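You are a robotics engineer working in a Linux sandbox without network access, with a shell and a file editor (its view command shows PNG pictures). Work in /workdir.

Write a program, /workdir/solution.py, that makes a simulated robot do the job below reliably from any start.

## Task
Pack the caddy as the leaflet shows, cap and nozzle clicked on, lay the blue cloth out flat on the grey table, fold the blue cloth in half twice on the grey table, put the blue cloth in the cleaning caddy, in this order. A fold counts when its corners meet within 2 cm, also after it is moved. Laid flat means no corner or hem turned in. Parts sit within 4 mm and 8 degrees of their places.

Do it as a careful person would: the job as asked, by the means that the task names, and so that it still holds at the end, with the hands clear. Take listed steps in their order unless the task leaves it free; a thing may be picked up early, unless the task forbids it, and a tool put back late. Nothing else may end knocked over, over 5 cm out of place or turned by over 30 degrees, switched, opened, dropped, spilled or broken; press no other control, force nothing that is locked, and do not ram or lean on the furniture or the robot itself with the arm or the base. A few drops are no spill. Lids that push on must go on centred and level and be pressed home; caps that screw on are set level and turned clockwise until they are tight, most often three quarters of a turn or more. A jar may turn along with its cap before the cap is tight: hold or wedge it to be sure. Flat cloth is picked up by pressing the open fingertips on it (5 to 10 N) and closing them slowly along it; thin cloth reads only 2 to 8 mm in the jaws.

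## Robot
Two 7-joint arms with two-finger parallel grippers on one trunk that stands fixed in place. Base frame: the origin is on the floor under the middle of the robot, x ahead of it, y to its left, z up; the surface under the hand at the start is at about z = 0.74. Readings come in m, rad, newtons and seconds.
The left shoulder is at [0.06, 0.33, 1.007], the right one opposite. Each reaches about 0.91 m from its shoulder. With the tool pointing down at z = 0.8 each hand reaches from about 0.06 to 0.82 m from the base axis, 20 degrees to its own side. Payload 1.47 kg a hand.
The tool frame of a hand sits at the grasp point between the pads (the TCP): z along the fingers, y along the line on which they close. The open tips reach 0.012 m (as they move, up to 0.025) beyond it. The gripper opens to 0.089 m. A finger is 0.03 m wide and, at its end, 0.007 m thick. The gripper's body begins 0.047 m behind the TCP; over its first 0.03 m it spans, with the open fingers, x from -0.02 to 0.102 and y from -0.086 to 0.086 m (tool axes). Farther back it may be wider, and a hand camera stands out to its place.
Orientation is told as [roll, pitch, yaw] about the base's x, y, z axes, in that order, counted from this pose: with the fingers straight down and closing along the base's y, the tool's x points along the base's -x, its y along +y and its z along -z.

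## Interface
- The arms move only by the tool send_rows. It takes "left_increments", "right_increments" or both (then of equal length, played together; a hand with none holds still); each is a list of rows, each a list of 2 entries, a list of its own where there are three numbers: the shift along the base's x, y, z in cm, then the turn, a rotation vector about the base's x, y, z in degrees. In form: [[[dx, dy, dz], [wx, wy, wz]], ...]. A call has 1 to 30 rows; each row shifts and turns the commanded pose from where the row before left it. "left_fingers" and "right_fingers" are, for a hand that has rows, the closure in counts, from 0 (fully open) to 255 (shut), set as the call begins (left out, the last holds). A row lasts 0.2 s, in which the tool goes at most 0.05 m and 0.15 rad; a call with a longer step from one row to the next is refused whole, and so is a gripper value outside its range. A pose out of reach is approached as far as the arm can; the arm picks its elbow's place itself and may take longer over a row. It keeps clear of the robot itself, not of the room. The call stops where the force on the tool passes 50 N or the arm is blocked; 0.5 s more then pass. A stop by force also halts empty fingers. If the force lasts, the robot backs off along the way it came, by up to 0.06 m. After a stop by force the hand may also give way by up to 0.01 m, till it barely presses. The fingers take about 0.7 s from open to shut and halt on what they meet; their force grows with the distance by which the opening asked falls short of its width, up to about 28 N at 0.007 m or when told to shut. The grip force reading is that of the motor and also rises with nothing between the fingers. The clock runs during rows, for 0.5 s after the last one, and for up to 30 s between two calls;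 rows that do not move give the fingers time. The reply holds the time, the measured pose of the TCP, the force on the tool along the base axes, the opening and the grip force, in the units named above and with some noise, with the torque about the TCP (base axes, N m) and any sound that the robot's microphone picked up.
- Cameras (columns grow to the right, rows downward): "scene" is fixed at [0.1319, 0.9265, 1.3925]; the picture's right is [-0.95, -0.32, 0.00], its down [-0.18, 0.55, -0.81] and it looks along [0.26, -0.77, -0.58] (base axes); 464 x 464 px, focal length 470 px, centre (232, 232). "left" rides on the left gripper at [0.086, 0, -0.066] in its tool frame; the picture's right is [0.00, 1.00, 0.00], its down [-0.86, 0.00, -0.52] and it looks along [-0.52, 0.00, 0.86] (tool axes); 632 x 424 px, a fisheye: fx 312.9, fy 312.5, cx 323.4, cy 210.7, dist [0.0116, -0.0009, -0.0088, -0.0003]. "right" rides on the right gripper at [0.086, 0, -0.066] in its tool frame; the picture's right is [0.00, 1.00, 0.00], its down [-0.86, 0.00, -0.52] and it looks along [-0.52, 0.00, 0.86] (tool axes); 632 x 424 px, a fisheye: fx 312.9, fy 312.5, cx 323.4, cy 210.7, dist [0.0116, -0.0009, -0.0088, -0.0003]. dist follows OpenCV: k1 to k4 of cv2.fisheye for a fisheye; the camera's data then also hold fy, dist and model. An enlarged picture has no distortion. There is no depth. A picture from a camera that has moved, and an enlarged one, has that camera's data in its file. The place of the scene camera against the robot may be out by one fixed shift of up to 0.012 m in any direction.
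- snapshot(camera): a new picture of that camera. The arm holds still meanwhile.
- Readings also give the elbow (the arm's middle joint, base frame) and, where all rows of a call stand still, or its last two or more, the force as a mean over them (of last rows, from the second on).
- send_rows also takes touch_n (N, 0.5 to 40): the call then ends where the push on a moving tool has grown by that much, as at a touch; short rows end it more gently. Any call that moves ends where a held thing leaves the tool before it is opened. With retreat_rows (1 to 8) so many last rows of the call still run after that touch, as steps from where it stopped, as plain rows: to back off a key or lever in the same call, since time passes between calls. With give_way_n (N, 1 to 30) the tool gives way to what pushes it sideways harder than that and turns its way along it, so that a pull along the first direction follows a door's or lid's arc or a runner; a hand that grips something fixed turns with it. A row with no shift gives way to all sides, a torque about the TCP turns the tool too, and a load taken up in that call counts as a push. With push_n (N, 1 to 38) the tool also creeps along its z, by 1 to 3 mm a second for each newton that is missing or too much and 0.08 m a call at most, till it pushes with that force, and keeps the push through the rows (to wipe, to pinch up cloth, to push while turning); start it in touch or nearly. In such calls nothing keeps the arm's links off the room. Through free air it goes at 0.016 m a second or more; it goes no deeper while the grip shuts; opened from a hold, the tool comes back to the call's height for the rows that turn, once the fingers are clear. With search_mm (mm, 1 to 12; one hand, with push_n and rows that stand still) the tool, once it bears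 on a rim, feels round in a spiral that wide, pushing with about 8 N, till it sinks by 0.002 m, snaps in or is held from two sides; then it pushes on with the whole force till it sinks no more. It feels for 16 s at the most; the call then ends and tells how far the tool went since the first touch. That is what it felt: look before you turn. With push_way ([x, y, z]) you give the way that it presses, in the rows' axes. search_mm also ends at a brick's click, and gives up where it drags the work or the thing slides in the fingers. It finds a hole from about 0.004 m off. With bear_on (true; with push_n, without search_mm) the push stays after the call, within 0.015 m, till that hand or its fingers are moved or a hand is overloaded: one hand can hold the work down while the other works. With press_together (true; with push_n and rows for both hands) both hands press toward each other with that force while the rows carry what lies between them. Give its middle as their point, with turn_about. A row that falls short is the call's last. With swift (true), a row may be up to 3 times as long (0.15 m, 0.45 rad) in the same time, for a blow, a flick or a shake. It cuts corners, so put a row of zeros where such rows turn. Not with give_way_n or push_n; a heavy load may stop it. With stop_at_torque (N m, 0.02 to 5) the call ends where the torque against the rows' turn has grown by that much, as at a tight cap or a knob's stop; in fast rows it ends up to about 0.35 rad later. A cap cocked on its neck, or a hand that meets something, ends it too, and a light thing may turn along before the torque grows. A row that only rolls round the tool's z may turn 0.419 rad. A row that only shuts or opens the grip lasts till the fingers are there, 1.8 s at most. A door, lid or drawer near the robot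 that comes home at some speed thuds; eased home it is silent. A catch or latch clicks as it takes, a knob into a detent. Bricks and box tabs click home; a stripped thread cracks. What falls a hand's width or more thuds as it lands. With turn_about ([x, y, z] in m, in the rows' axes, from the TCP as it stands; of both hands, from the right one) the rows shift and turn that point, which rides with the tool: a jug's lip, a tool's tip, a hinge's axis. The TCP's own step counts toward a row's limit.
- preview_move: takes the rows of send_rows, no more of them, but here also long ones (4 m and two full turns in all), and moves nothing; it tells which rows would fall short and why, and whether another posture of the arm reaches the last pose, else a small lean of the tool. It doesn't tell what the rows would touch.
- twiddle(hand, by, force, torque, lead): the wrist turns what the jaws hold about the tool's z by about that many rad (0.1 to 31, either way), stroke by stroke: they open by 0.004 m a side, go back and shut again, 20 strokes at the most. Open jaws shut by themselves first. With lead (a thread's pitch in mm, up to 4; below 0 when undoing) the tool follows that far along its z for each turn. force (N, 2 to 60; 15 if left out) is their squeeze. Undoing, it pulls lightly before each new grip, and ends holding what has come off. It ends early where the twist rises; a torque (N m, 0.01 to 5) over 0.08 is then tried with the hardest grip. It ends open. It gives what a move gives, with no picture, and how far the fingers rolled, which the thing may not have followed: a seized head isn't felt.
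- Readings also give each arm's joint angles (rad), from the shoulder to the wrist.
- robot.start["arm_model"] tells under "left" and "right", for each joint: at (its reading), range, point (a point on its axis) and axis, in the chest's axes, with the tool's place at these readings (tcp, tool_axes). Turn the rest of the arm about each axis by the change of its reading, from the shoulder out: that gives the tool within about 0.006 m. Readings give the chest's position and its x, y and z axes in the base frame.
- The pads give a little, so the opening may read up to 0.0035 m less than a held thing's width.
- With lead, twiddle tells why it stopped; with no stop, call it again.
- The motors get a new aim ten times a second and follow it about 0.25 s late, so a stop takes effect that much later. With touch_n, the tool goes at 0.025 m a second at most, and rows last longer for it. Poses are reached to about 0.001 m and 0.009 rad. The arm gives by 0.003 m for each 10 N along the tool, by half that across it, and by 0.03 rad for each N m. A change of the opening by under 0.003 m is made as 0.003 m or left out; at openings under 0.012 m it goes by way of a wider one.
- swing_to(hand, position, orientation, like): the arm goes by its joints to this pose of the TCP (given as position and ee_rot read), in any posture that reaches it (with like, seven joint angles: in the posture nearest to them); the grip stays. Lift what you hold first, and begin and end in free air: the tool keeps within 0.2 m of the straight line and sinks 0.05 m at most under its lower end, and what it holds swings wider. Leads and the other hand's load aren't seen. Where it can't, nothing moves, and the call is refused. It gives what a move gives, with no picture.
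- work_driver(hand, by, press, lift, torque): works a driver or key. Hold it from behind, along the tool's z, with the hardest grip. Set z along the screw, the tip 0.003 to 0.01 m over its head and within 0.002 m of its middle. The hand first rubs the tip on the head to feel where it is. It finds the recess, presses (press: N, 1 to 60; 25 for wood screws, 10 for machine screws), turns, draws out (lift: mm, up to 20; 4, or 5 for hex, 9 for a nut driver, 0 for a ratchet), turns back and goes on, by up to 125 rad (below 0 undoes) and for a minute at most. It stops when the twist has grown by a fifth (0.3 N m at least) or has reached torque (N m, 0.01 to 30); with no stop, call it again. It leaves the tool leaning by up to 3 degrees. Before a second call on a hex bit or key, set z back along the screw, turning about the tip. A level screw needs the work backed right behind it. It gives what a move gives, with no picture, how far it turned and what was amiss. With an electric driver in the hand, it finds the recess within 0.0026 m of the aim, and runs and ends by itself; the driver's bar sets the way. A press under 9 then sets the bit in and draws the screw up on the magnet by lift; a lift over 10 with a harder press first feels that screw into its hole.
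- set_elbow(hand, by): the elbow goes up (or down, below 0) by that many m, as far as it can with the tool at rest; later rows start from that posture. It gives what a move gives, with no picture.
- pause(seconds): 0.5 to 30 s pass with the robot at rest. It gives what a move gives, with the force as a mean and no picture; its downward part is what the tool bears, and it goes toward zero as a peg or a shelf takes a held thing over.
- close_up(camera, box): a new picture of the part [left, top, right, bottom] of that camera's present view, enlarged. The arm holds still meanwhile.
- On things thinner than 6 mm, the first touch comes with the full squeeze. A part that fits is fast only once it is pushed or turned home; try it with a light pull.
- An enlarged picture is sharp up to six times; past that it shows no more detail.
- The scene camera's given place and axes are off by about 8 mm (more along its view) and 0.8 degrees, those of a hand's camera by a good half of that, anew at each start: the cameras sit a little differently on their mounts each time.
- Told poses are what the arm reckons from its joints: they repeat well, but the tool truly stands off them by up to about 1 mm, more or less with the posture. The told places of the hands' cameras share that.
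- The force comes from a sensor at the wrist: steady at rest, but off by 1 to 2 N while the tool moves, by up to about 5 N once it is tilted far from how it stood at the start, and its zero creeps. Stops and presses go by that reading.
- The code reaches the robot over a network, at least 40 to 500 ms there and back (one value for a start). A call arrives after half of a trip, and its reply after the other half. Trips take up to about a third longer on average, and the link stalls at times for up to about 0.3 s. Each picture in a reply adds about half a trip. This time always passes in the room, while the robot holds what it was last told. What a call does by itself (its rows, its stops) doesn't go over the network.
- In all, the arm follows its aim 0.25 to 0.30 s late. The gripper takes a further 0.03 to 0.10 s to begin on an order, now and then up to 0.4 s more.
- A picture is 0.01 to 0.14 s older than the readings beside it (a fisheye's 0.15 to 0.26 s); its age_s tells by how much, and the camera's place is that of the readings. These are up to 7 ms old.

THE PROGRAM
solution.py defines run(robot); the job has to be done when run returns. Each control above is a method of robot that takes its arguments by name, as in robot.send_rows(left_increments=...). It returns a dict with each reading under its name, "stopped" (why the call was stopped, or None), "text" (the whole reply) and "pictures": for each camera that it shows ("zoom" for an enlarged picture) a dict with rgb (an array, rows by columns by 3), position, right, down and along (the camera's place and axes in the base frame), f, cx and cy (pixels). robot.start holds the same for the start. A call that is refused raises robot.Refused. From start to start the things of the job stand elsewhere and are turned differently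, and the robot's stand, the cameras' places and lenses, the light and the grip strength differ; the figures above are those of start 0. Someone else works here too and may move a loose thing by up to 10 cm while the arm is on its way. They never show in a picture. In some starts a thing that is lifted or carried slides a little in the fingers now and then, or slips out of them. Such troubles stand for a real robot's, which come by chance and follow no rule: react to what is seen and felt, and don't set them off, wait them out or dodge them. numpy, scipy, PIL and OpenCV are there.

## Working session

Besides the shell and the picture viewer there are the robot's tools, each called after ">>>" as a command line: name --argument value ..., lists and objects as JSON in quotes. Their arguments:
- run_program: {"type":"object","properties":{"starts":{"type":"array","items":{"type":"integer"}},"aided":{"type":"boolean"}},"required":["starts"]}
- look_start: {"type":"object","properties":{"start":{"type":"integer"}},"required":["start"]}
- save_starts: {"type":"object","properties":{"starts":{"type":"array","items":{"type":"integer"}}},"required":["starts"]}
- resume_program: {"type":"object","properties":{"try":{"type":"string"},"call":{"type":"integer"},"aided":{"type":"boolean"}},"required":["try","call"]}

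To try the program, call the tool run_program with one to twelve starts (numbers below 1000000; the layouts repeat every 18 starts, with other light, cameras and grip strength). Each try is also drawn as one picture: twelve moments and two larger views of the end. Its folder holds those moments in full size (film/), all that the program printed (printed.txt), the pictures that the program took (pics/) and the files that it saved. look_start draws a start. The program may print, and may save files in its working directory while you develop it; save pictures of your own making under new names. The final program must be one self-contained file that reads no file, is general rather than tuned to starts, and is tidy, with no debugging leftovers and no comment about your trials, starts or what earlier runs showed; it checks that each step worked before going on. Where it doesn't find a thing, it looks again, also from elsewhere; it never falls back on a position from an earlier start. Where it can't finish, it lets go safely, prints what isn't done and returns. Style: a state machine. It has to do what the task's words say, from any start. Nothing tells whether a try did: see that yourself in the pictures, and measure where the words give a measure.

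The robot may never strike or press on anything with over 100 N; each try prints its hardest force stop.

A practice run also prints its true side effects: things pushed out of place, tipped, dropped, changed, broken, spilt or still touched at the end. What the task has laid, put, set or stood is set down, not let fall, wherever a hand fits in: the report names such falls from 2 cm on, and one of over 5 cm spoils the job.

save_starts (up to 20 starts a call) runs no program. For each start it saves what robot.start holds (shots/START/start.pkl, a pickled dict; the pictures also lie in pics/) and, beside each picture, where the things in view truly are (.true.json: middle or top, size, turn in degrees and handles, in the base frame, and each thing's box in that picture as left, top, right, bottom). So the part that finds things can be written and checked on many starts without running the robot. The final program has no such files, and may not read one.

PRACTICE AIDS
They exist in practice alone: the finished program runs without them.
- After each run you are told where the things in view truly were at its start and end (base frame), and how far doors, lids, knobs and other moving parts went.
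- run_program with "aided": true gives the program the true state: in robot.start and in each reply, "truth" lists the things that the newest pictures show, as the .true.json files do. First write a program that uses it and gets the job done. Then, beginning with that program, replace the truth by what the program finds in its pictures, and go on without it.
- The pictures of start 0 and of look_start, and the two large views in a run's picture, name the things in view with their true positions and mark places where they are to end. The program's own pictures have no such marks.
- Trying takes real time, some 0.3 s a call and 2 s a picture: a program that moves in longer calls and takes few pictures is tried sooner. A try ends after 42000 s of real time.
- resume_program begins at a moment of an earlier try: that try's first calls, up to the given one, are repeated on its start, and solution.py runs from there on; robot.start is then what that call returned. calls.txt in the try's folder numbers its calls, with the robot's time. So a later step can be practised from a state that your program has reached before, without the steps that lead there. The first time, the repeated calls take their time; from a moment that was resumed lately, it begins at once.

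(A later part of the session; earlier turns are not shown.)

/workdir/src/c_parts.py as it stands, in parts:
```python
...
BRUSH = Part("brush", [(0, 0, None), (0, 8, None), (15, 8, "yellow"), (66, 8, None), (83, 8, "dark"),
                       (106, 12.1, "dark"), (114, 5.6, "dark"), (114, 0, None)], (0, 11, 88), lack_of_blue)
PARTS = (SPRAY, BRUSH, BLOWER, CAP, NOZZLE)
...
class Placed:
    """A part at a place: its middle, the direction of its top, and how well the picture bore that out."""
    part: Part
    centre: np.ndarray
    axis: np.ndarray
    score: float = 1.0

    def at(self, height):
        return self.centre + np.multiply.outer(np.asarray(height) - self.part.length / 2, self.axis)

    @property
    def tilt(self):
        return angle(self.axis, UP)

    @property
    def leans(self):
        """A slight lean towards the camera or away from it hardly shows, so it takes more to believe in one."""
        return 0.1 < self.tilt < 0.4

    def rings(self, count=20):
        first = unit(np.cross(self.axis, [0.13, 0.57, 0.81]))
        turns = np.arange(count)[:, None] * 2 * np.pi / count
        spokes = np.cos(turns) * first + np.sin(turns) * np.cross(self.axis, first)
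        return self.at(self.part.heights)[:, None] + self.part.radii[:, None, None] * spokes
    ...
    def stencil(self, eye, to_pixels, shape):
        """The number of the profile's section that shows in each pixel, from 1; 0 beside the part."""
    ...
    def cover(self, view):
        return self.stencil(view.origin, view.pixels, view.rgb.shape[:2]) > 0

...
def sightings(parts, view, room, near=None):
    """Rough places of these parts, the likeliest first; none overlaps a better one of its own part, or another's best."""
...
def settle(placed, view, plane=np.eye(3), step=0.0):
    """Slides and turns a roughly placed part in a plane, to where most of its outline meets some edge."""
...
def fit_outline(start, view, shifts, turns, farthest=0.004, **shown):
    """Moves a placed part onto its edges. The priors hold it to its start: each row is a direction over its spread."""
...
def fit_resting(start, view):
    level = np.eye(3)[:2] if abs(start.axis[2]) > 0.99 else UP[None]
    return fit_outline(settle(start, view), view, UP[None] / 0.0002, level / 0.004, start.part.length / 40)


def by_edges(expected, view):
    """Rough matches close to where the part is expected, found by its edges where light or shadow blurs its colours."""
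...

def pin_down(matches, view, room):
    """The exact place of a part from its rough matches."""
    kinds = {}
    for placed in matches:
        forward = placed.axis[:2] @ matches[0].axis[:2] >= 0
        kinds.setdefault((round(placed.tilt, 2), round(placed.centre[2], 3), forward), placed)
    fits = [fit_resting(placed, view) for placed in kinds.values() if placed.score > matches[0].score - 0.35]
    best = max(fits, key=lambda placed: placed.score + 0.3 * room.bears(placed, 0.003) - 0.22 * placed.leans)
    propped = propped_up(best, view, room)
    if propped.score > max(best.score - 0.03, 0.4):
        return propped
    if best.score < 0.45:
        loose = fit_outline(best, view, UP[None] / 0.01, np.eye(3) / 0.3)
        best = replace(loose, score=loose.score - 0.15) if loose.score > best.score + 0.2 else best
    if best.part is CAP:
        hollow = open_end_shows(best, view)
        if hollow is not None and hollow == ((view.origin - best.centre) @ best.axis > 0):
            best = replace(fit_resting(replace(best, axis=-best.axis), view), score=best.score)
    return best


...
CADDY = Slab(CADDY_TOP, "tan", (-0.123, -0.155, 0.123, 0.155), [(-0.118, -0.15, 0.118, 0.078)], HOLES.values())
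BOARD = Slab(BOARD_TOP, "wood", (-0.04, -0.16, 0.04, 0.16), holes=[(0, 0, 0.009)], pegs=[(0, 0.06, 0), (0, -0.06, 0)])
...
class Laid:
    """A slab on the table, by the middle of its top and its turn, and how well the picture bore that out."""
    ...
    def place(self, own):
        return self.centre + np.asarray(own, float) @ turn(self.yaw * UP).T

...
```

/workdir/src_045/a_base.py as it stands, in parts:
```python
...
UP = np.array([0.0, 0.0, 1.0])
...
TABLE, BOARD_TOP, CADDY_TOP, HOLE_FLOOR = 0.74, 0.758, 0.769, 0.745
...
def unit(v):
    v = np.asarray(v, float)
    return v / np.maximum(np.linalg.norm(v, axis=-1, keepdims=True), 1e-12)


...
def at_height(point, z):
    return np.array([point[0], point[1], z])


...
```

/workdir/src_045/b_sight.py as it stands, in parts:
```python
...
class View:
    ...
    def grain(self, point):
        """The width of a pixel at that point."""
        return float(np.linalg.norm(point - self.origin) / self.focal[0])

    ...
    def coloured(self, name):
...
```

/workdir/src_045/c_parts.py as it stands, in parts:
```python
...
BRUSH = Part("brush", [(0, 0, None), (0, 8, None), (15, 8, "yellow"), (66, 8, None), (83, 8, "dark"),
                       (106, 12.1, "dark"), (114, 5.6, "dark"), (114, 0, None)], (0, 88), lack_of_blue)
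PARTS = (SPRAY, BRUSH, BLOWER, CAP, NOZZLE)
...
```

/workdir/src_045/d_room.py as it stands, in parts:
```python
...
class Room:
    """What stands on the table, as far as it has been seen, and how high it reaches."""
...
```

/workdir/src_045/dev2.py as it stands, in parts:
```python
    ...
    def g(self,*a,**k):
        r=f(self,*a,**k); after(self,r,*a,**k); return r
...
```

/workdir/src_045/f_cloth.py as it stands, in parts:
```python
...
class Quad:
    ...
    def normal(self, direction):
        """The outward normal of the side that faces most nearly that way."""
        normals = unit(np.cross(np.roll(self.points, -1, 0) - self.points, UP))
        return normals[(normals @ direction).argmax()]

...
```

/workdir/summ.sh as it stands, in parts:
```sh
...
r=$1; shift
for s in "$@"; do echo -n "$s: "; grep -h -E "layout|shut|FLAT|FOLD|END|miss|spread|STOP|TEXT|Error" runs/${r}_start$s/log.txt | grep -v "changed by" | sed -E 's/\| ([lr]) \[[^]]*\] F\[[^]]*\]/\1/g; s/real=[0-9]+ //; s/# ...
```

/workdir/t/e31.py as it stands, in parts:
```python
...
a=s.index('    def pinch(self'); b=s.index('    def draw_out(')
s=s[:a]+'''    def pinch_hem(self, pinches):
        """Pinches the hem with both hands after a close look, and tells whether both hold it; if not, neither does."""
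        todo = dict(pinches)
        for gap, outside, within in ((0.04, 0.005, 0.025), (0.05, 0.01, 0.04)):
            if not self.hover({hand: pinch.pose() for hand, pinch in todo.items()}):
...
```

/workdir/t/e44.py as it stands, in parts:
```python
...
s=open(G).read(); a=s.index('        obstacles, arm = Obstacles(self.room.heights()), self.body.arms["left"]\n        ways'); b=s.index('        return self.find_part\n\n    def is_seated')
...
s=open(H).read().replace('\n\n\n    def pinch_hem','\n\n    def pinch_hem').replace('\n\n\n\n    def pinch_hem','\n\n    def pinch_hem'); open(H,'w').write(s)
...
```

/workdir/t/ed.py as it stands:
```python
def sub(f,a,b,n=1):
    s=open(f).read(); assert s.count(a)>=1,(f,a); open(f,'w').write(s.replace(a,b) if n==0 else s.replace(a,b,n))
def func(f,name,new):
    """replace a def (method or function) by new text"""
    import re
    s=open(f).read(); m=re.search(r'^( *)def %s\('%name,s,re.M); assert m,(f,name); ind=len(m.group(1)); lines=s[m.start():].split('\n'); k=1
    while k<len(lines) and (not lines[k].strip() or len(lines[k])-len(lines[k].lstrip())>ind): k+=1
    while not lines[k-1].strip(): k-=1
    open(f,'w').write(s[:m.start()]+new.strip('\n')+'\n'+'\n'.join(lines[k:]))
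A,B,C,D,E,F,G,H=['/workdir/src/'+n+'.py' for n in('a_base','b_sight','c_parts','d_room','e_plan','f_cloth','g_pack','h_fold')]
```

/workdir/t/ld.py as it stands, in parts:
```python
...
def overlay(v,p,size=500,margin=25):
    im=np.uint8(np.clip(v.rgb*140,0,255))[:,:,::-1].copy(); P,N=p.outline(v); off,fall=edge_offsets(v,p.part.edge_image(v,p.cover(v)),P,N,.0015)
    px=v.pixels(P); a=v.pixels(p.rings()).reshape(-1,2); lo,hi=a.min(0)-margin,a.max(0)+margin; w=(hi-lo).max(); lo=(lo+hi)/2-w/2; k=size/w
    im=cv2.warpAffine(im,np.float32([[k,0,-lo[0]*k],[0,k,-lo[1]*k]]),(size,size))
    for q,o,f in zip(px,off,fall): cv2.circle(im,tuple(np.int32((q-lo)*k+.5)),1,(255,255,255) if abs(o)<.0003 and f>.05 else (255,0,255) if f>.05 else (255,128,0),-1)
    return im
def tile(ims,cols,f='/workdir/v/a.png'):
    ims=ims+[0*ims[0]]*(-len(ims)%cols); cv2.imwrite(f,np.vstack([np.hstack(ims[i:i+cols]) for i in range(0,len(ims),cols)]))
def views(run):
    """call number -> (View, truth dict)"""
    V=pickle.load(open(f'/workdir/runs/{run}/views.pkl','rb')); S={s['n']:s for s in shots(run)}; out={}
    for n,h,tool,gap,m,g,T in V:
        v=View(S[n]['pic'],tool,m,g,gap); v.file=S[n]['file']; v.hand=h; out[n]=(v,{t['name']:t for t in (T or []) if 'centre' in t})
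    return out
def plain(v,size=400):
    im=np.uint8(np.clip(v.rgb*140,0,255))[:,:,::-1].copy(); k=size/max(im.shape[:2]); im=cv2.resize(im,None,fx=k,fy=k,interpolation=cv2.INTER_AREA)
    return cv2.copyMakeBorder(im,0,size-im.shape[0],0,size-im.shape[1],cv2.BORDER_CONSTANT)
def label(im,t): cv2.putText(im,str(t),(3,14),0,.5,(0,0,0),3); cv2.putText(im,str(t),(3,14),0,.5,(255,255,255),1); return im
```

View /workdir/v/a.png

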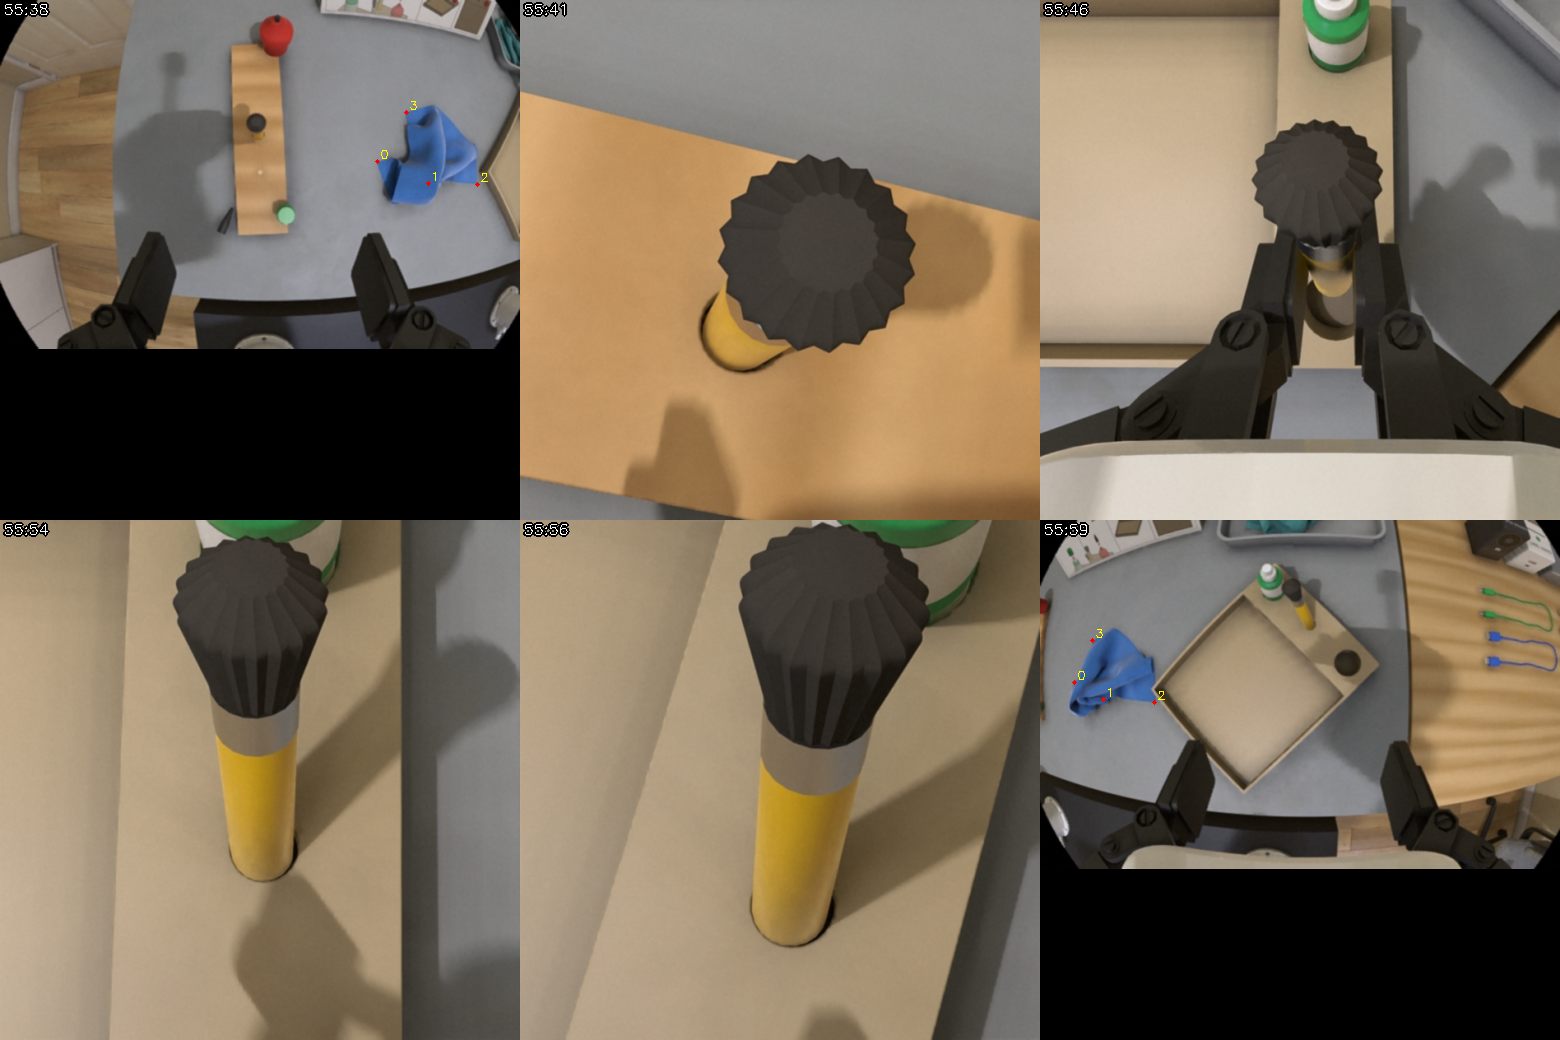

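```bash
cd /workdir && for s in 62 59 64; do echo == $s; grep -v "slab\|calib\|the force on the tool changed\|parts \|plan \|STOP stopped in row" runs/047_start$s/log.txt | sed -n '/FIND_PART brush/,/FIND_PART blower\|AFTER_PACK/p' | sed -E 's/ real=[0-9]+//; s/ +/ /g; s/(0\.[0-9]{3})[0-9]/\1/g; s/\| [rl] \[.*gap/gap/' | cut -c1-170 | head -48; done
```

```text
== 62
#24 t=50.8 FIND_PART brush gap 88.3
#26 t=54.1 REACH_FOR_PART brush gap 88.3
 see brush s0.58 [0.387 0.254 0.802] t11.0 ERR[-4.4 8.3 0.5] T0
#29 t=68.0 GRASP_PART brush gap 88.3
#32 t=74.1 CARRY_PART brush gap 16.7
#33 t=80.1 AIM_PART brush gap 16.7
 held nominal brush s1.00 [ 0.495 -0.484 0.896] t0.1 ERR[ 3.9 7. -1.4] T11 | fit brush s0.15 [ 0.495 -0.484 0.897 ] t0.2 ERR[ 3.5 6.5 -1. ] T11 d_tool [-0.2 -0. -0.7] dan
 seat True caddy s0.96 hole ERR[ 1.9 -0.1 -0. ]
#34 t=80.1 SEAT_PART brush gap 16.7
 down 25.6 F [-0.1 0.3 0.5]
 #37 send_rows TEXT the right tool went since the first touch: [-0.000, 0.006, -0.000]
 press 8 {'search_mm': 5} z 0.836 F [-3.4 -1.7 9.2] gap 16.7 False [0.512, -0.453, 0.827]
 press 5 {} z 0.836 F [-1.6 -1.3 5.2] gap 16.7 False [0.513, -0.453, 0.827]
#39 t=102.5 FIND_SEAT brush gap 16.7
#41 t=106.2 REPLAN_CARRY brush gap 16.7
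#41 t=106.2 CARRY_PART brush gap 16.7
#42 t=110.8 AIM_PART brush gap 16.7
 held nominal brush s1.00 [ 0.523 -0.479 0.897] t0.3 ERR[2.3 7.8 6.3] T13 | fit brush s0.00 [ 0.523 -0.479 0.897] t0.3 ERR[2.3 7.9 6.3] T13 d_tool [0.1 0. 0. ] dang 0.0
 seat True caddy s0.96 hole ERR[ 0.3 -0.2 0. ]
#43 t=110.8 SEAT_PART brush gap 16.7
 down 31.8 F [-0.2 0.1 0.8]
 #46 send_rows TEXT the right tool went since the first touch: [-0.004, 0.002, -0.000]
 press 8 {'search_mm': 5} z 0.842 F [-3.2 -3.7 10.1] gap 16.7 False [0.527, -0.446, 0.827]
 press 5 {} z 0.842 F [-0.3 -1.8 3.9] gap 16.7 False [0.527, -0.443, 0.827]
#48 t=133.1 FIND_SEAT brush gap 16.7
#50 t=136.7 REPLAN_CARRY brush gap 16.7
#50 t=136.7 CARRY_PART brush gap 16.7
#51 t=140.5 AIM_PART brush gap 16.7
 held nominal brush s1.00 [ 0.520 -0.455 0.896] t0.2 ERR[5.4 6.3 6.9] T13 | fit brush s0.01 [ 0.520 -0.455 0.896] t0.2 ERR[5.5 6.4 6.9] T13 d_tool [0.1 0. 0.1] dang 0.0
 seat True caddy s0.92 hole ERR[ 0.2 -0.8 -0. ]
#52 t=140.5 SEAT_PART brush gap 16.7
 down 33.2 F [ 0. -0.5 0.3]
 #55 send_rows TEXT the right tool went since the first touch: [-0.003, 0.004, -0.001]
 press 8 {'search_mm': 5} z 0.842 F [-0.5 -0.4 7.4] gap 16.7 False [0.539, -0.43, 0.826]
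 press 5 {} z 0.842 F [ 0.5 -0.6 5.6] gap 16.7 False [0.539, -0.43, 0.826]
#57 t=162.7 FIND_SEAT brush gap 16.7
#59 t=166.4 REPLAN_CARRY brush gap 16.7
#59 t=166.4 CARRY_PART brush gap 16.7
#60 t=170.9 AIM_PART brush gap 16.7
 held nominal brush s1.00 [ 0.549 -0.455 0.897] t0.0 ERR[2.7 8.1 8.5] T21 | fit brush s0.00 [ 0.549 -0.455 0.897] t0.0 ERR[2.7 8.1 8.5] T21 d_tool [0. 0. 0.] dang 0.0
 seat True caddy s0.94 hole ERR[1. 0.2 0.1]
#61 t=170.9 SEAT_PART brush gap 16.7
 down 34.4 F [-0.6 -0.1 1. ]
 #64 send_rows TEXT the right tool went since the first touch: [0.002, -0.005, -0.004]
 press 8 {'search_mm': 5} z 0.840 F [2.6 2.7 7.3] gap 16.7 False [0.56, -0.432, 0.823]
 press 5 {} z 0.840 F [2. 1.9 4.3] gap 16.7 False [0.559, -0.433, 0.823]
#66 t=193.1 FIND_SEAT brush gap 16.7
#68 t=196.8 REPLAN_CARRY brush gap 16.7
== 59
#26 t=54.8 FIND_PART brush gap 88.6
#28 t=60.8 REACH_FOR_PART brush gap 88.6
 see brush s0.67 [0.397 0.340 0.802] t11.1 ERR[ 4. -8.5 0.5] T0
#30 t=68.5 GRASP_PART brush gap 88.6
#33 t=74.2 CARRY_PART brush gap 16.6
#34 t=79.3 AIM_PART brush gap 16.6
 held nominal brush s1.00 [ 0.387 -0.208 0.897] t0.4 ERR[-5. -9. -1.9] T11 | fit brush s0.00 [ 0.387 -0.208 0.897] t0.4 ERR[-5. -9. -1.9] T11 d_tool [0. 0. 0.] dang 0.0
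 seat True caddy s0.99 hole ERR[ 1.6 -1.5 0. ]
#35 t=79.3 SEAT_PART brush gap 16.6
 down 23.5 F [ 0. -0.2 0.3]
 #38 send_rows TEXT the left tool went since the first touch: [-0.001, -0.003, -0.009]
 press 8 {'search_mm': 5} z 0.824 F [-0.2 -1. -0.2] gap 16.6 False [0.372, -0.237, 0.818]
 press 5 {} z 0.820 F [-0.2 -0.3 -0.2] gap 16.6 False [0.373, -0.236, 0.814]
#41 t=103.9 CHECK_SEAT brush gap 35.6
#43 t=105.1 REACH_FOR_PART brush gap 88.9
 see brush s0.61 [ 0.375 -0.238 0.802] t11.0 ERR[ -2.5 -10.2 0.5] T0
 seated False brush s0.61 [ 0.375 -0.238 0.802] t11.0 ERR[ -2.5 -10.2 0.5] T0 off [6.8 4.4 0.5]
#45 t=107.5 GRASP_PART brush gap 88.9
#48 t=113.6 CARRY_PART brush gap 16.6
#49 t=115.4 AIM_PART brush gap 16.6
 held nominal brush s1.00 [ 0.379 -0.203 0.898] t0.3 ERR[ -1.8 -10.3 -0.8] T11 | fit brush s0.00 [ 0.379 -0.203 0.898] t0.3 ERR[ -1.8 -10.3 -0.8] T11 d_tool [0. 0. 0.] da
 seat False caddy s0.99 hole ERR[ -9.1 -15.2 0. ]
#50 t=115.4 FIND_SEAT brush gap 16.6
 #51 send_rows TEXT left hand out of reach, approached as far as the arm can: row 22 (row 22: the arm is stretched; short by 0.005 m and 0.035 rad)
 #52 send_rows TEXT left hand out of reach, approached as far as the arm can: row 1 (row 1: the arm is stretched; short by 0.013 m and 0.087 rad)
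 NOT ARRIVED left [ 0.6 15.7 -20.4] q [ 1.408 1.056 -0.82 0.353 0.283 1.496 0.93 ] want [nan nan nan nan nan nan nan]
#53 t=121.6 REPLAN_CARRY brush gap 16.6
#53 t=121.6 CARRY_PART brush gap 16.6
 #54 send_rows TEXT left hand out of reach, approached as far as the arm can: row 3 (row 3: the arm is stretched; short by 0.014 m and 0.105 rad)
 NOT ARRIVED left [ -17.9 -112.4 157.9] q [ 1.325 1.049 -0.742 0.349 0.312 1.527 0.684] want [ 0.754 0.829 0.000 1.0947 0.632 1.4637 -2.0145]
#54 t=124.2 REPLAN_CARRY brush gap 16.6
#54 t=124.2 CARRY_PART brush gap 16.6
 change_posture left [ 0.404 -0.315 1.0634] [ 1.325 1.049 -0.742 0.349 0.312 1.527 0.684]
#55 t=130.7 AIM_PART brush gap 16.6
 held nominal brush s1.00 [ 0.399 -0.192 0.897] t0.2 ERR[-4.4 -8.6 -0.8] T11 | fit brush s0.33 [ 0.399 -0.192 0.897] t0.2 ERR[-4.1 -8.2 -0.5] T11 d_tool [-0.2 0. -0.6] da
 seat True caddy s1.00 hole ERR[ 0. -2.5 0. ]
#56 t=130.7 SEAT_PART brush gap 16.6
 down 23.8 F [-0.2 0. -0.1]
 #59 send_rows TEXT the left tool went since the first touch: [0.000, -0.004, -0.013]
 press 8 {'search_mm': 5} z 0.820 F [-1. -0.2 -0.4] gap 16.6 False [0.383, -0.225, 0.814]
 press 5 {} z 0.820 F [-2.7 2.6 6. ] gap 16.6 False [0.383, -0.226, 0.814]
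#62 t=156.3 CHECK_SEAT brush gap 35.6
#64 t=157.5 REACH_FOR_PART brush gap 88.9
 see brush s0.67 [ 0.387 -0.218 0.802 ] t0.0 ERR[ 0.4 -1. 0. ] T0
 seated False brush s0.67 [ 0.387 -0.218 0.802 ] t0.0 ERR[ 0.4 -1. 0. ] T0 off [ 9.4 11.9 0. ]
#66 t=159.9 GRASP_PART brush gap 88.9
#69 t=165.7 CARRY_PART brush gap 16.9
#70 t=167.5 AIM_PART brush gap 16.9
== 64
#38 t=77.1 FIND_PART brush gap 88.3
#40 t=83.3 REACH_FOR_PART brush gap 88.3
 see brush s0.64 [0.526 0.306 0.802] t11.1 ERR[8.6 4. 0.5] T0
#44 t=99.8 GRASP_PART brush gap 89.0
#47 t=107.6 CARRY_PART brush gap 16.6
#48 t=113.8 AIM_PART brush gap 16.6
 held nominal brush s1.00 [ 0.450 -0.341 0.897] t0.4 ERR[-2.4 -8.4 -1.3] T11 | fit brush s0.00 [ 0.450 -0.341 0.897] t0.4 ERR[-2.4 -8.4 -1.3] T11 d_tool [0. 0. 0.] dang 0
 seat True caddy s0.99 hole ERR[ 0.4 0.7 -0.2]
#49 t=113.8 SEAT_PART brush gap 16.6
 down 24.2 F [-0.7 0.2 0.1]
 #52 send_rows TEXT the right tool went since the first touch: [0.002, -0.000, -0.011]
 press 8 {'search_mm': 5} z 0.822 F [-0.4 0.1 1.1] gap 16.6 False [0.445, -0.37, 0.816]
 press 5 {} z 0.822 F [-2. -0.1 6. ] gap 16.6 False [0.446, -0.37, 0.816]
#55 t=139.5 CHECK_SEAT brush gap 35.5
#57 t=140.8 REACH_FOR_PART brush gap 89.0
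 see brush s0.61 [ 0.439 -0.366 0.802] t11.1 ERR[-8. -4.5 0.5] T0
 seated False brush s0.61 [ 0.439 -0.366 0.802] t11.1 ERR[-8. -4.5 0.5] T0 off [-1.2 12.1 0.5]
#59 t=144.2 GRASP_PART brush gap 89.0
#62 t=150.9 CARRY_PART brush gap 16.6
#63 t=152.8 AIM_PART brush gap 16.6
 held nominal brush s1.00 [ 0.467 -0.350 0.897] t0.1 ERR[-6.3 -6.1 -1.9] T11 | fit brush s0.25 [ 0.467 -0.350 0.897] t0.1 ERR[-6.4 -6.2 -1.8] T11 d_tool [0.1 0. 0.1] dang
 seat False caddy s0.99 hole ERR[ -5.7 -19.4 -0.2]
#64 t=152.8 FIND_SEAT brush gap 16.6
#66 t=159.0 REPLAN_CARRY brush gap 16.6
#66 t=159.0 CARRY_PART brush gap 16.6
#67 t=166.3 AIM_PART brush gap 16.6
 held nominal brush s1.00 [ 0.456 -0.320 0.896] t0.1 ERR[-1.9 -8.8 -1.3] T11 | fit brush s0.17 [ 0.456 -0.320 0.896] t0.1 ERR[-1.9 -8.8 -1.3] T11 d_tool [0. 0. 0.] dang 0
 seat True caddy s0.99 hole ERR[-1.2 0.8 -0.2]
#68 t=166.3 SEAT_PART brush gap 16.6
 down 23.5 F [-0.6 0.1 0.1]
 #71 send_rows TEXT the right tool went since the first touch: [0.004, -0.004, -0.011]
 press 8 {'search_mm': 5} z 0.822 F [-0.1 1.7 -0.2] gap 16.6 False [0.451, -0.353, 0.816]
 press 5 {} z 0.822 F [-3.9 0.7 9.9] gap 16.6 False [0.452, -0.353, 0.816]
#74 t=192.5 CHECK_SEAT brush gap 35.5
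#76 t=193.8 REACH_FOR_PART brush gap 88.3
 see brush s0.67 [ 0.454 -0.342 0.802 ] t0.0 ERR[0.2 0.2 0. ] T0
 seated False brush s0.67 [ 0.454 -0.342 0.802 ] t0.0 ERR[0.2 0.2 0. ] T0 off [ 9.7 15.6 0. ]
#78 t=196.4 GRASP_PART brush gap 88.3
#81 t=202.6 CARRY_PART brush gap 16.6
#82 t=204.5 AIM_PART brush gap 16.6
 held nominal brush s1.00 [ 0.464 -0.323 0.897] t0.3 ERR[0.2 0.3 0.1] T1 | fit brush s0.00 [ 0.464 -0.323 0.897] t0.3 ERR[0.2 0.3 0.1] T1 d_tool [0. 0. 0.] dang 0.0
 seat False caddy s0.99 hole ERR[ -8.2 -15.2 -0.2]
#83 t=204.5 FIND_SEAT brush gap 16.6
#85 t=210.7 REPLAN_CARRY brush gap 16.6
#85 t=210.7 CARRY_PART brush gap 16.6
#86 t=217.9 AIM_PART brush gap 16.6
 held nominal brush s1.00 [ 0.473 -0.309 0.896] t0.2 ERR[ 0.6 0.3 -0.2] T0 | fit brush s0.00 [ 0.473 -0.309 0.896] t0.2 ERR[ 0.6 0.3 -0.2] T0 d_tool [0. 0. 0.] dang 0.0
 seat True caddy s0.97 hole ERR[ 0.4 0.3 -0. ]
```

```bash
cd /workdir && cat src/d_room.py; sed -n 1,140p src/b_sight.py
```

```text
# ---------------------------------------------------------------- what stands in the way

CELL = 0.0025
GRID = np.dstack([*np.meshgrid(np.arange(440) * CELL - 0.1, np.arange(760) * CELL - 1.0), np.full((760, 440), TABLE)])


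def to_cells(points):
    return (np.asarray(points)[..., :2] - GRID[0, 0, :2]) / CELL


def look_up(image, points):
    cells = np.clip(np.rint(to_cells(points)), 0, np.array(image.shape[::-1]) - 1).astype(int)
    return image[cells[..., 1], cells[..., 0]]


def paint(image, points, value):
    cv2.fillConvexPoly(image, cv2.convexHull(np.int32(16 * to_cells(points).reshape(-1, 2))), float(value), shift=4)
    return image


def widened(image, margin):
    width = 2 * round(margin / CELL) + 1
    shape = cv2.MORPH_ELLIPSE if width < 20 else cv2.MORPH_RECT
    return cv2.dilate(image, cv2.getStructuringElement(shape, (width, width)) if width > 3 else np.ones((3, 3)))


class Room:
    """What stands on the table, as far as it has been seen, and how high it reaches."""

    def __init__(self, shoulders):
        self.slabs, self.parts, self.packed = {}, {}, set()
        self.cloth, self.cloth_top = np.zeros(GRID.shape[:2], bool), TABLE + 0.075
        x, y = GRID[..., 0], GRID[..., 1]
        basket, desk = 0.1 * ((x > 0.69) & (y < -0.2)), 0.2 * ((x > 0.6) & (y < -0.7))
        robot = 0.33 * ((x < 0.03) & (np.abs(y) < 0.4))
        self.fixed = np.float32(TABLE + np.max([basket, desk, robot], axis=0))
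        for shoulder in shoulders:
            paint(self.fixed, shoulder + 0.07 * SPOKES, 0.92)

    def lay(self, laid):
        """Notes a slab's new place; the packed parts go along with the caddy."""
        old = self.slabs.get(laid.slab)
        for part in self.packed if laid.slab is CADDY else ():
            placed = self.parts[part]
            shift = laid.place(old.own(placed.centre)) - placed.centre
            self.parts[part] = placed.moved(shift * [1, 1, 0], turn((laid.yaw - old.yaw) * UP))
        self.slabs[laid.slab] = laid

    def doubt(self, placed):
        """How much it counts against a sighting that it is far from where the part was last seen, or from the board."""
        known = self.parts.get(placed.part, self.slabs.get(BOARD))
        return 0.0 if known is None else 0.6 * min(np.linalg.norm((placed.centre - known.centre)[:2]), 0.4) ** 1.5

    def floors(self):
        """The height of the table and of the wooden things on it."""
        image = np.full(GRID.shape[:2], TABLE, np.float32)
        for slab, laid in self.slabs.items():
            paint(image, laid.place(slab.outline), slab.top)
            for hollow in slab.pockets + [[x, y, 0] + radius * SPOKES for x, y, radius in slab.holes]:
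                paint(image, laid.place(hollow), HOLE_FLOOR)
        return image

    def supports(self, point, radius):
        """The heights that a part near that point may rest at."""
        around = point + radius * np.linspace(0, 1, 7)[:, None, None] * SPOKES
        heights = {round(float(height), 3) for height in np.unique(look_up(self.floors(), around))}
        return sorted(heights | (set(np.arange(TABLE + 0.01, self.cloth_top, 0.02)) if self.on_cloth(point) else set()))

    def on_cloth(self, point):
        return look_up(self.cloth, point + 0.03 * SPOKES).mean() > 0.45

    def bears(self, placed, within):
        """Whether there is something at the right height under the part's weight."""
        foot = placed.centre[2] - placed.part.rise(placed.axis)
        weight = placed.at(placed.part.length * (0.35 if placed.part is NOZZLE else 0.5))
        if placed.part is BRUSH and placed.axis[2] > 0.9 and abs(foot - HOLE_FLOOR) > 0.003:
            return False
        return self.on_cloth(weight) or bool((np.abs(np.array(self.supports(weight, within)) - foot) < 0.003).any())

    def heights(self, but=(), leaflet_from=0.74, with_cloth=True):
        leaflet = TABLE + np.clip(1.4 * (GRID[..., 0] - leaflet_from), 0, 0.3) * (GRID[..., 1] < 0.27)
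        inward = CELL * cv2.distanceTransform(np.uint8(self.cloth), cv2.DIST_L2, 5)
        cloth = np.minimum(TABLE + 0.004 * self.cloth + 1.5 * inward, self.cloth_top if with_cloth else TABLE)
        image = np.float32(np.max([self.floors(), self.fixed, leaflet, cloth], axis=0))
        for slab, laid in self.slabs.items():
            if slab.pegs:
                paint(image, min(laid.place(slab.pegs), key=lambda peg: peg[0]) + 0.004 * SPOKES, slab.top + 0.009)
        for rings in (placed.rings() for part, placed in self.parts.items() if part not in but):
            for pair in zip(rings, rings[1:]):
                image = np.maximum(image, paint(np.zeros_like(image), np.array(pair), np.max(pair, axis=(0, 1))[2]))
        return image

    def hides(self, view, but=None):
        """Where the packed parts stand in a picture."""
        covers = [self.parts[part].cover(view) for part in self.packed if part is not but]
        width = 2 * round(0.002 / view.grain(view.on_level(view.size / 2, TABLE))) + 1
        return cv2.dilate(np.uint8(np.any(covers + [0 * view.fingers], axis=0)), np.ones((width, width))) > 0

    def see_cloth(self, view):
        level = GRID + 0.015 * UP
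        shown = view.sample(view.fingers, level) < 0.5
        blue = np.uint8(view.sample(view.coloured("blue") & view.on_table, level) > 0.5)
        self.cloth[shown] = cv2.morphologyEx(blue, cv2.MORPH_OPEN, np.ones((3, 3)))[shown] > 0


def box_points(xs, ys, zs, spacing):
    return np.array(list(product(*(np.linspace(a, b, int(abs(b - a) / spacing) + 2) for a, b in (xs, ys, zs)))))


def hand_shape(narrow, wide):
    """Points on the fingers and on the rest of the hand, in the tool frame, over a range of openings."""
    tip, inner, outer = tip_length(narrow), narrow / 2, wide / 2
    fingers = box_points((-0.015, 0.015), (inner, outer + 0.0075), (tip - 0.04, tip), 0.009)
    rest = np.r_[box_points((-0.02, 0.02), (outer, outer + 0.042), (-0.075, tip - 0.046), 0.02),
                 box_points((-0.02, 0.102), (0.0, 0.025), (-0.09, -0.047), 0.024),
                 box_points((-0.038, 0.038), (0.0, 0.05), (-0.15, -0.08), 0.026),
                 box_points((-0.042, 0.042), (0.0, 0.04), (-0.29, -0.17), 0.03)]
    return tuple(np.r_[points, points * [1, -1, 1]] for points in (fingers, rest))


class Obstacles:
    """Heights round the table, widened by several margins, and how far a hand keeps above them."""

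    def __init__(self, heights):
        self.maps = {margin: widened(heights, margin) for margin in (0.0025, 0.008, 0.02, 0.045)}

    def above(self, points, margin):
        return (points[..., 2] - look_up(self.maps[margin], points)).min(-1)

    def clearance(self, p, R, points, margin):
        """For each pose, the least height over the obstacles of points that ride with the tool."""
        return self.above(p[:, None] + points @ R.transpose(0, 2, 1), margin)

    def arm_clearance(self, arm, q):
        """The least height over the obstacles of the forearm and of the wrist with its motors."""
        _, _, joints, axes = arm.forward(np.nan_to_num(q))
        wrist, across = joints[:, 5], 0.08 * axes[:, 5]
        ends = (joints[:, 3], wrist), (joints[:, 6] - 0.06 * axes[:, 6], wrist), (wrist - across, wrist + across)
        return self.above(np.concatenate([np.linspace(*pair, 4, axis=1) for pair in ends], axis=1), 0.045) - 0.055


# ---------------------------------------------------------------- the cameras

class View:
    """A picture with the geometry of the camera that took it; the grey table reads 1 in each colour."""

    def __init__(self, picture, tool=None, mount=np.zeros(6), grey=np.ones(3), gap=FULL_GAP):
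        self.rgb = cv2.GaussianBlur(np.float32(picture["rgb"]), (0, 0), 0.7) / np.float32(grey)
        self.origin = np.array(picture["position"], float)
        self.axes = np.array([picture["right"], picture["down"], picture["along"]], float)
        self.centre = np.array([picture["cx"], picture["cy"]], float)
        self.focal = np.array([picture["f"], picture.get("fy", picture["f"])], float)
        self.fisheye = np.array(picture["dist"], float) if picture.get("model") == "fisheye" else None
        self.size = np.array(self.rgb.shape[1::-1])
        self.tool, self.gap = tool, gap
        if tool is not None:
            self.origin = self.origin + tool[1] @ mount[:3]
            self.axes = self.axes @ turn(tool[1] @ mount[3:]).T

    def bend(self, theta):
        return theta * np.polyval(np.r_[self.fisheye[::-1], 1.0], theta ** 2)

    def pixels(self, points):
        q = (np.asarray(points, float) - self.origin) @ self.axes.T
        if self.fisheye is None:
            flat = q[..., :2] / np.maximum(q[..., 2:], 1e-3)
        else:
            radius = np.maximum(np.linalg.norm(q[..., :2], axis=-1, keepdims=True), 1e-9)
            flat = q[..., :2] / radius * self.bend(np.minimum(np.arctan2(radius, q[..., 2:]), 1.45))
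        return self.centre + self.focal * flat

    def rays(self, pixels):
        flat = (np.asarray(pixels, float) - self.centre) / self.focal
        if self.fisheye is not None:
            radius = np.maximum(np.linalg.norm(flat, axis=-1, keepdims=True), 1e-9)
            theta = radius.copy()
            for _ in range(4):
                theta += radius - self.bend(theta)
            flat = flat / radius * np.tan(np.minimum(theta, 1.5))
        return unit(np.concatenate([flat, np.ones_like(flat[..., :1])], axis=-1) @ self.axes)

    def on_level(self, pixels, z):
        rays = self.rays(pixels)
        return self.origin + rays * ((z - self.origin[2]) / np.minimum(rays[..., 2:], -1e-3))

    def sample(self, image, points):
        """The image's values where the points appear; not a number outside the picture."""
        pixels = np.float32(self.pixels(points))
        grid = pixels.reshape(-1, pixels.shape[-2], 2)
        values = cv2.remap(np.float32(image), grid[..., 0], grid[..., 1], cv2.INTER_LINEAR,
                           borderMode=cv2.BORDER_CONSTANT, borderValue=[np.nan] * 4)
        return values.reshape(pixels.shape[:-1] + image.shape[2:])

    def grain(self, point):
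        """The width of a pixel at that point."""
        return float(np.linalg.norm(point - self.origin) / self.focal[0])

    @cached_property
    def hsv(self):
        return cv2.cvtColor(self.rgb, cv2.COLOR_RGB2HSV)

    def coloured(self, name):
        hue, saturation, value = cv2.split(self.hsv)
        metre = self.focal[0] / max(self.origin[2] - 0.8, 0.08)
        if name == "dark":
            around = cv2.morphologyEx(value, cv2.MORPH_CLOSE, np.ones((int(0.035 * metre),) * 2))
            limit = 0.52 * np.minimum(around, 1.15 * np.median(value[self.on_table | (value > 0.5)]))
            return (value < limit) & (saturation * value < 0.09) & self.on_table
        if name == "white":
            around = cv2.morphologyEx(value, cv2.MORPH_OPEN, np.ones((int(0.04 * metre),) * 2))
            warm = (hue > 15) & (hue < 65) & (saturation > 0.08) & (value > 0.6)
            return (saturation < 0.24) & (warm | (value > 1.2 * np.maximum(around, 0.85)))
        (low, high), (pale, strong) = COLOURS[name]
        return ((hue - low) % 360 < high - low) & (saturation > pale) & (saturation < strong) & (value > 0.15)

    @cached_property
    def on_table(self):
        """Where the picture looks at the part of the table that the job is done on."""
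        coarse = np.dstack(np.meshgrid(*(np.arange(1.5, length, 4) for length in self.size)))
        x, y, _ = cv2.split(cv2.resize(np.float32(self.on_level(coarse, TABLE)), tuple(self.size)))
        return (x > NEAR_EDGE + 0.002) & (x < FAR_EDGE) & (np.abs(y) < 0.72)

    @cached_property
    def fingers(self):
        """Where the hand's own fingers and body stand in the picture."""
        mask = np.zeros(self.rgb.shape[:2], np.uint8)
        if self.tool is None:
            return mask > 0
        tip, inner = tip_length(self.gap), self.gap / 2
        boxes = [((inner, inner + 0.009), (tip - 0.042, tip)), ((inner, inner + 0.036), (tip - 0.075, tip - 0.04))]
        for side, (ys, zs) in product((-1, 1), boxes):
            corners = np.array(list(product((-0.016, 0.016), side * np.array(ys), zs)))
            pixels = self.pixels(self.tool[0] + corners @ self.tool[1].T)
            cv2.fillConvexPoly(mask, cv2.convexHull(np.int32(np.clip(pixels, -5000, 5000))), 1)
        return mask > 0


COLOURS = {"green": ((105, 158), (0.17, 1.1)), "red": ((-12, 14), (0.5, 1.1)), "blue": ((203, 235), (0.3, 1.1)),
           "tan": ((27, 46), (0.2, 0.44)), "wood": ((22, 64), (0.3, 0.75)), "yellow": ((37, 52), (0.72, 1.1))}


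def table_grey(view):
    """The colour that the bare table has in a picture taken from above it."""
    rgb = view.rgb[40:260, 120:-120].reshape(-1, 3)
    plain = rgb[(rgb.min(1) > 0.74 * rgb.max(1)) & (rgb.max(1) > 60)]
    chroma = plain / plain.sum(1, keepdims=True)
    off = np.linalg.norm(chroma - np.median(chroma, 0), axis=1)
    return np.median(plain[off <= np.median(off)], 0)


def across_view(view, points, tangents, outward):
    """Normals of edges as the camera sees them, to the side of outward."""
    normals = unit(np.cross(tangents, points - view.origin))
    return normals * np.sign((normals * outward).sum(-1, keepdims=True))


def edge_offsets(view, image, points, normals, reach):
    """How far along each normal the image falls most steeply, and by how much over three pixels."""
    grain = view.grain(points.mean(0))
    count = int(np.clip(2 * reach / grain, 8, 60))
    steps = np.linspace(-reach, reach, count + 1)
    probes = points[:, None] + steps[:, None] * normals[:, None]
    half = max(1.5 * grain, reach / count) * normals[:, None]
    fall = np.nan_to_num(view.sample(image, probes - half) - view.sample(image, probes + half))
    best = (fall * (1 - 0.4 * (steps / reach) ** 2)).argmax(1)
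    rows, inner = np.arange(len(points)), np.clip(best, 1, count - 1)
    before, peak, after = fall[rows, inner - 1], fall[rows, inner], fall[rows, inner + 1]
    fine = np.clip((before - after) / np.minimum(2 * (before - 2 * peak + after), -1e-6), -1, 1)
    return steps[inner] + fine * (steps[1] - steps[0]), np.where(best == inner, peak, 0.0)


def edge_equations(view, image, points, normals, pivot, reach, contrast=0.06):
    """Linear equations for the shift and turn that take a model's edges onto the picture's."""
    offsets, fall = edge_offsets(view, image, points, normals, reach)
    rays = unit(points + offsets[:, None] * normals - view.origin)
    planes = unit(normals - (normals * rays).sum(1, keepdims=True) * rays)
    rows = np.c_[planes, np.cross(points - pivot, planes)]
    return rows, ((view.origin - points) * planes).sum(1), np.clip(fall / contrast - 1, 0, 1)
```

```bash
cd /workdir && cp -r src src_047 && cat > /tmp/e.py <<'E'
exec(open('t/ed.py').read())
sub(C,'(0, 11, 88), lack_of_blue','(0, 88), lack_of_blue')
sub(C,'''    @property
    def leans(self):
        """A slight lean towards the camera or away from it hardly shows, so it takes more to believe in one."""
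        return 0.1 < self.tilt < 0.4

''','')
sub(C,' - 0.22 * placed.leans','')
sub(C,'''def pin_down(matches, view, room):''','''def leaning_in(hole, upright, view):
    """The part askew with its foot in that hole, if that covers its colours in the picture clearly better."""
    part = upright.part
    colours = sorted(set(part.colours) - {None})
    kinds = np.array([0] + [0 if own is None else 1 + colours.index(own) for own in part.colours])
    seen = np.select([view.coloured(colour) for colour in colours], 1 + np.arange(len(colours)))

    def agreement(placed):
        shown = kinds[placed.stencil(view.origin, view.pixels, seen.shape)] * ~view.fingers
        return 2 * (seen[shown > 0] == shown[shown > 0]).sum() - (shown > 0).sum()

    axes = [unit([x, y, 1]) for x, y in product(np.linspace(-0.4, 0.4, 21), repeat=2) if np.hypot(x, y) < 0.41]
    best = max((Placed(part, hole + (part.length / 2 - 0.01) * axis, axis) for axis in axes), key=agreement)
    if best.tilt < 0.1 or agreement(best) < max(agreement(upright), 0) + 0.1 * best.cover(view).sum():
        return None
    return fit_outline(best, view, np.eye(3) / 0.001, np.eye(3) / 0.03)


def pin_down(matches, view, room):''')
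E
python /tmp/e.py; cat > t/bru.py <<'E'
exec(open('/workdir/t/ld.py').read())
import time,re
rng=np.random.default_rng(0)
for f in sorted(sum((glob.glob(f'runs/{a}*/log.txt') for a in sys.argv[1:]),[])):
    run=f.split('/')[1]
    try: V=views(run)
    except Exception as e: continue
    L=open(f).read()
    for m in re.finditer(r'real=\d+ REACH_FOR_PART brush.*\n(?:[^#].*\n)*?#(\d+)',L):
        n=int(m.group(1)); n=n if n in V and V[n][0].fisheye is None else n-1
        if n not in V or V[n][0].fisheye is not None: continue
        v,T=V[n]; t=T.get('keyboard brush')
        if not t or t['tilt']>45: continue
        room=Room([np.array([.06,.33,1]),np.array([.06,-.33,1])]); holes=[]
        for k,s,z in(('parts board',BOARD,BOARD_TOP),('cleaning caddy',CADDY,CADDY_TOP)):
            if k in T:
                room.slabs[s]=Laid(s,at_height(T[k]['centre'],z)+np.r_[rng.normal(0,.002,2),0],np.radians(T[k]['yaw']))
                holes.append(at_height(room.slabs[s].place([0,.118*(s is CADDY),0]),HOLE_FLOOR+.01))
        hole=min(holes,key=lambda h:np.linalg.norm(h-t['centre']),default=None)
        if hole is None or np.linalg.norm((hole-t['centre'])[:2])>.03: continue
        exp=Placed(BRUSH,at_height(hole,.802),UP,.48)
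        leads=[m for m in sightings({BRUSH},v,room,exp.centre)]; leads=leads[:3]+[by_edges(exp,v)]
        P=sorted([(pin_down(m,v,room),m[0].score) for m in leads if m],key=lambda a:-a[0].score-1.5*a[1]+2.5*min(.1,np.linalg.norm(a[0].centre-exp.centre)))
        up=P[0][0] if P else exp; t0=time.time(); ln=leaning_in(hole,up,v); dt=time.time()-t0
        d=lambda p:'s%.2f t%.0f err %s'%(p.score,np.degrees(p.tilt),np.round(1000*(p.centre-t['centre'])).astype(int).tolist())
        ok=ln is None and t['tilt']<3 and P and up.score>.45 and np.linalg.norm(up.centre-t['centre'])<.003
        print('ok' if ok else '\n%s:%d T%d up %s | %s  %.1fs'%(run[:3]+run[9:],n,t['tilt'],d(up) if P else None,d(ln) if ln else None,dt),end=' ',flush=True)
E
timeout 570 python t/bru.py 047 045
```

```text
ok ok ok 
04540:41 T0 up s0.43 t0 err [-1, -2, 0] | None  0.6s ok 
04544:29 T12 up None | s0.00 t22 err [-28, 0, -3]  0.5s 
04544:36 T12 up s0.74 t13 err [2, -2, 3] | None  0.6s 
04544:39 T12 up s0.20 t88 err [0, -21, -34] | s0.74 t14 err [0, -2, -1]  0.6s ok ok ok ok ok ok ok ok 
04755:41 T0 up s0.23 t88 err [52, 32, -34] | None  0.6s 
04755:56 T21 up s0.19 t88 err [34, 78, -39] | s0.20 t21 err [-2, -1, -19]  0.6s 
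04755:61 T21 up s0.45 t11 err [-5, -5, -16] | s0.21 t21 err [0, -1, -19]  0.6s 
04755:66 T21 up None | s0.00 t22 err [-31, -12, -19]  0.5s 
04755:75 T21 up None | s0.00 t22 err [-32, -19, -19]  0.5s ok ok 
04759:30 T0 up s0.50 t4 err [0, 3, 3] | None  0.6s ok ok ok 
04762:29 T0 up s0.43 t1 err [-1, -1, 2] | None  0.6s ok ok ok ok ok ok ok 
```

```bash
cd /workdir && cat > t/bo.py <<'E'
exec(open('/workdir/t/ld.py').read())
ims=[]
for a in sys.argv[1:]:
    run,n=a.split(':'); v,T=views(run)[int(n)]; t=T['keyboard brush']; p=Placed(BRUSH,np.array(t['centre']),UP)
    f=fit_outline(p,v,UP[None]/.0002,np.eye(3)[:2]/.004,.003); s=settle(p,v); g=fit_resting(p,v)
    print(a,'fit %.2f'%f.score,np.round(1000*(f.centre-p.centre),1),'settle',np.round(1000*(s.centre-p.centre),1),'resting %.2f'%g.score,np.round(1000*(g.centre-p.centre),1),'grain %.2f'%(1000*v.grain(p.centre)))
    ims.append(label(overlay(v,f,390),a[4:]))
    m=np.zeros_like(v.rgb); m[v.coloured('dark')]=(1.5,0,0); m[v.coloured('yellow')]=(0,1.5,0); m[v.fingers]+=(0,0,1); v.rgb=m; ims.append(plain(v,390))
tile(ims,4)
E
python t/bo.py 047_start55:41 047_start62:29 047_start59:30 045_start40:41 047_start64:44 047_start59:45
```

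```text
047_start55:41 fit 0.22 [-0.5  1.1  0. ] settle [3.4 1.1 0. ] resting 0.27 [2.2 0.6 0. ] grain 0.15
047_start62:29 fit 0.32 [-1.3  0.   0. ] settle [-1.1  0.   0. ] resting 0.32 [-1.3  0.   0. ] grain 0.15
047_start59:30 fit 0.33 [-0.1  0.4  0. ] settle [1.1 0.  0. ] resting 0.34 [0.  0.3 0. ] grain 0.16
045_start40:41 fit 0.45 [-1.5  1.7  0. ] settle [-1.1 -1.1  0. ] resting 0.41 [-0.6 -1.8  0. ] grain 0.15
047_start64:44 fit 0.27 [0.3 0.1 0. ] settle [-4.6 -1.1  0. ] resting 0.24 [-3.4 -0.2  0. ] grain 0.16
047_start59:45 fit 0.67 [-0.  -1.3 -0. ] settle [ 0.  -1.1  0. ] resting 0.67 [-0.  -1.3 -0. ] grain 0.16
```

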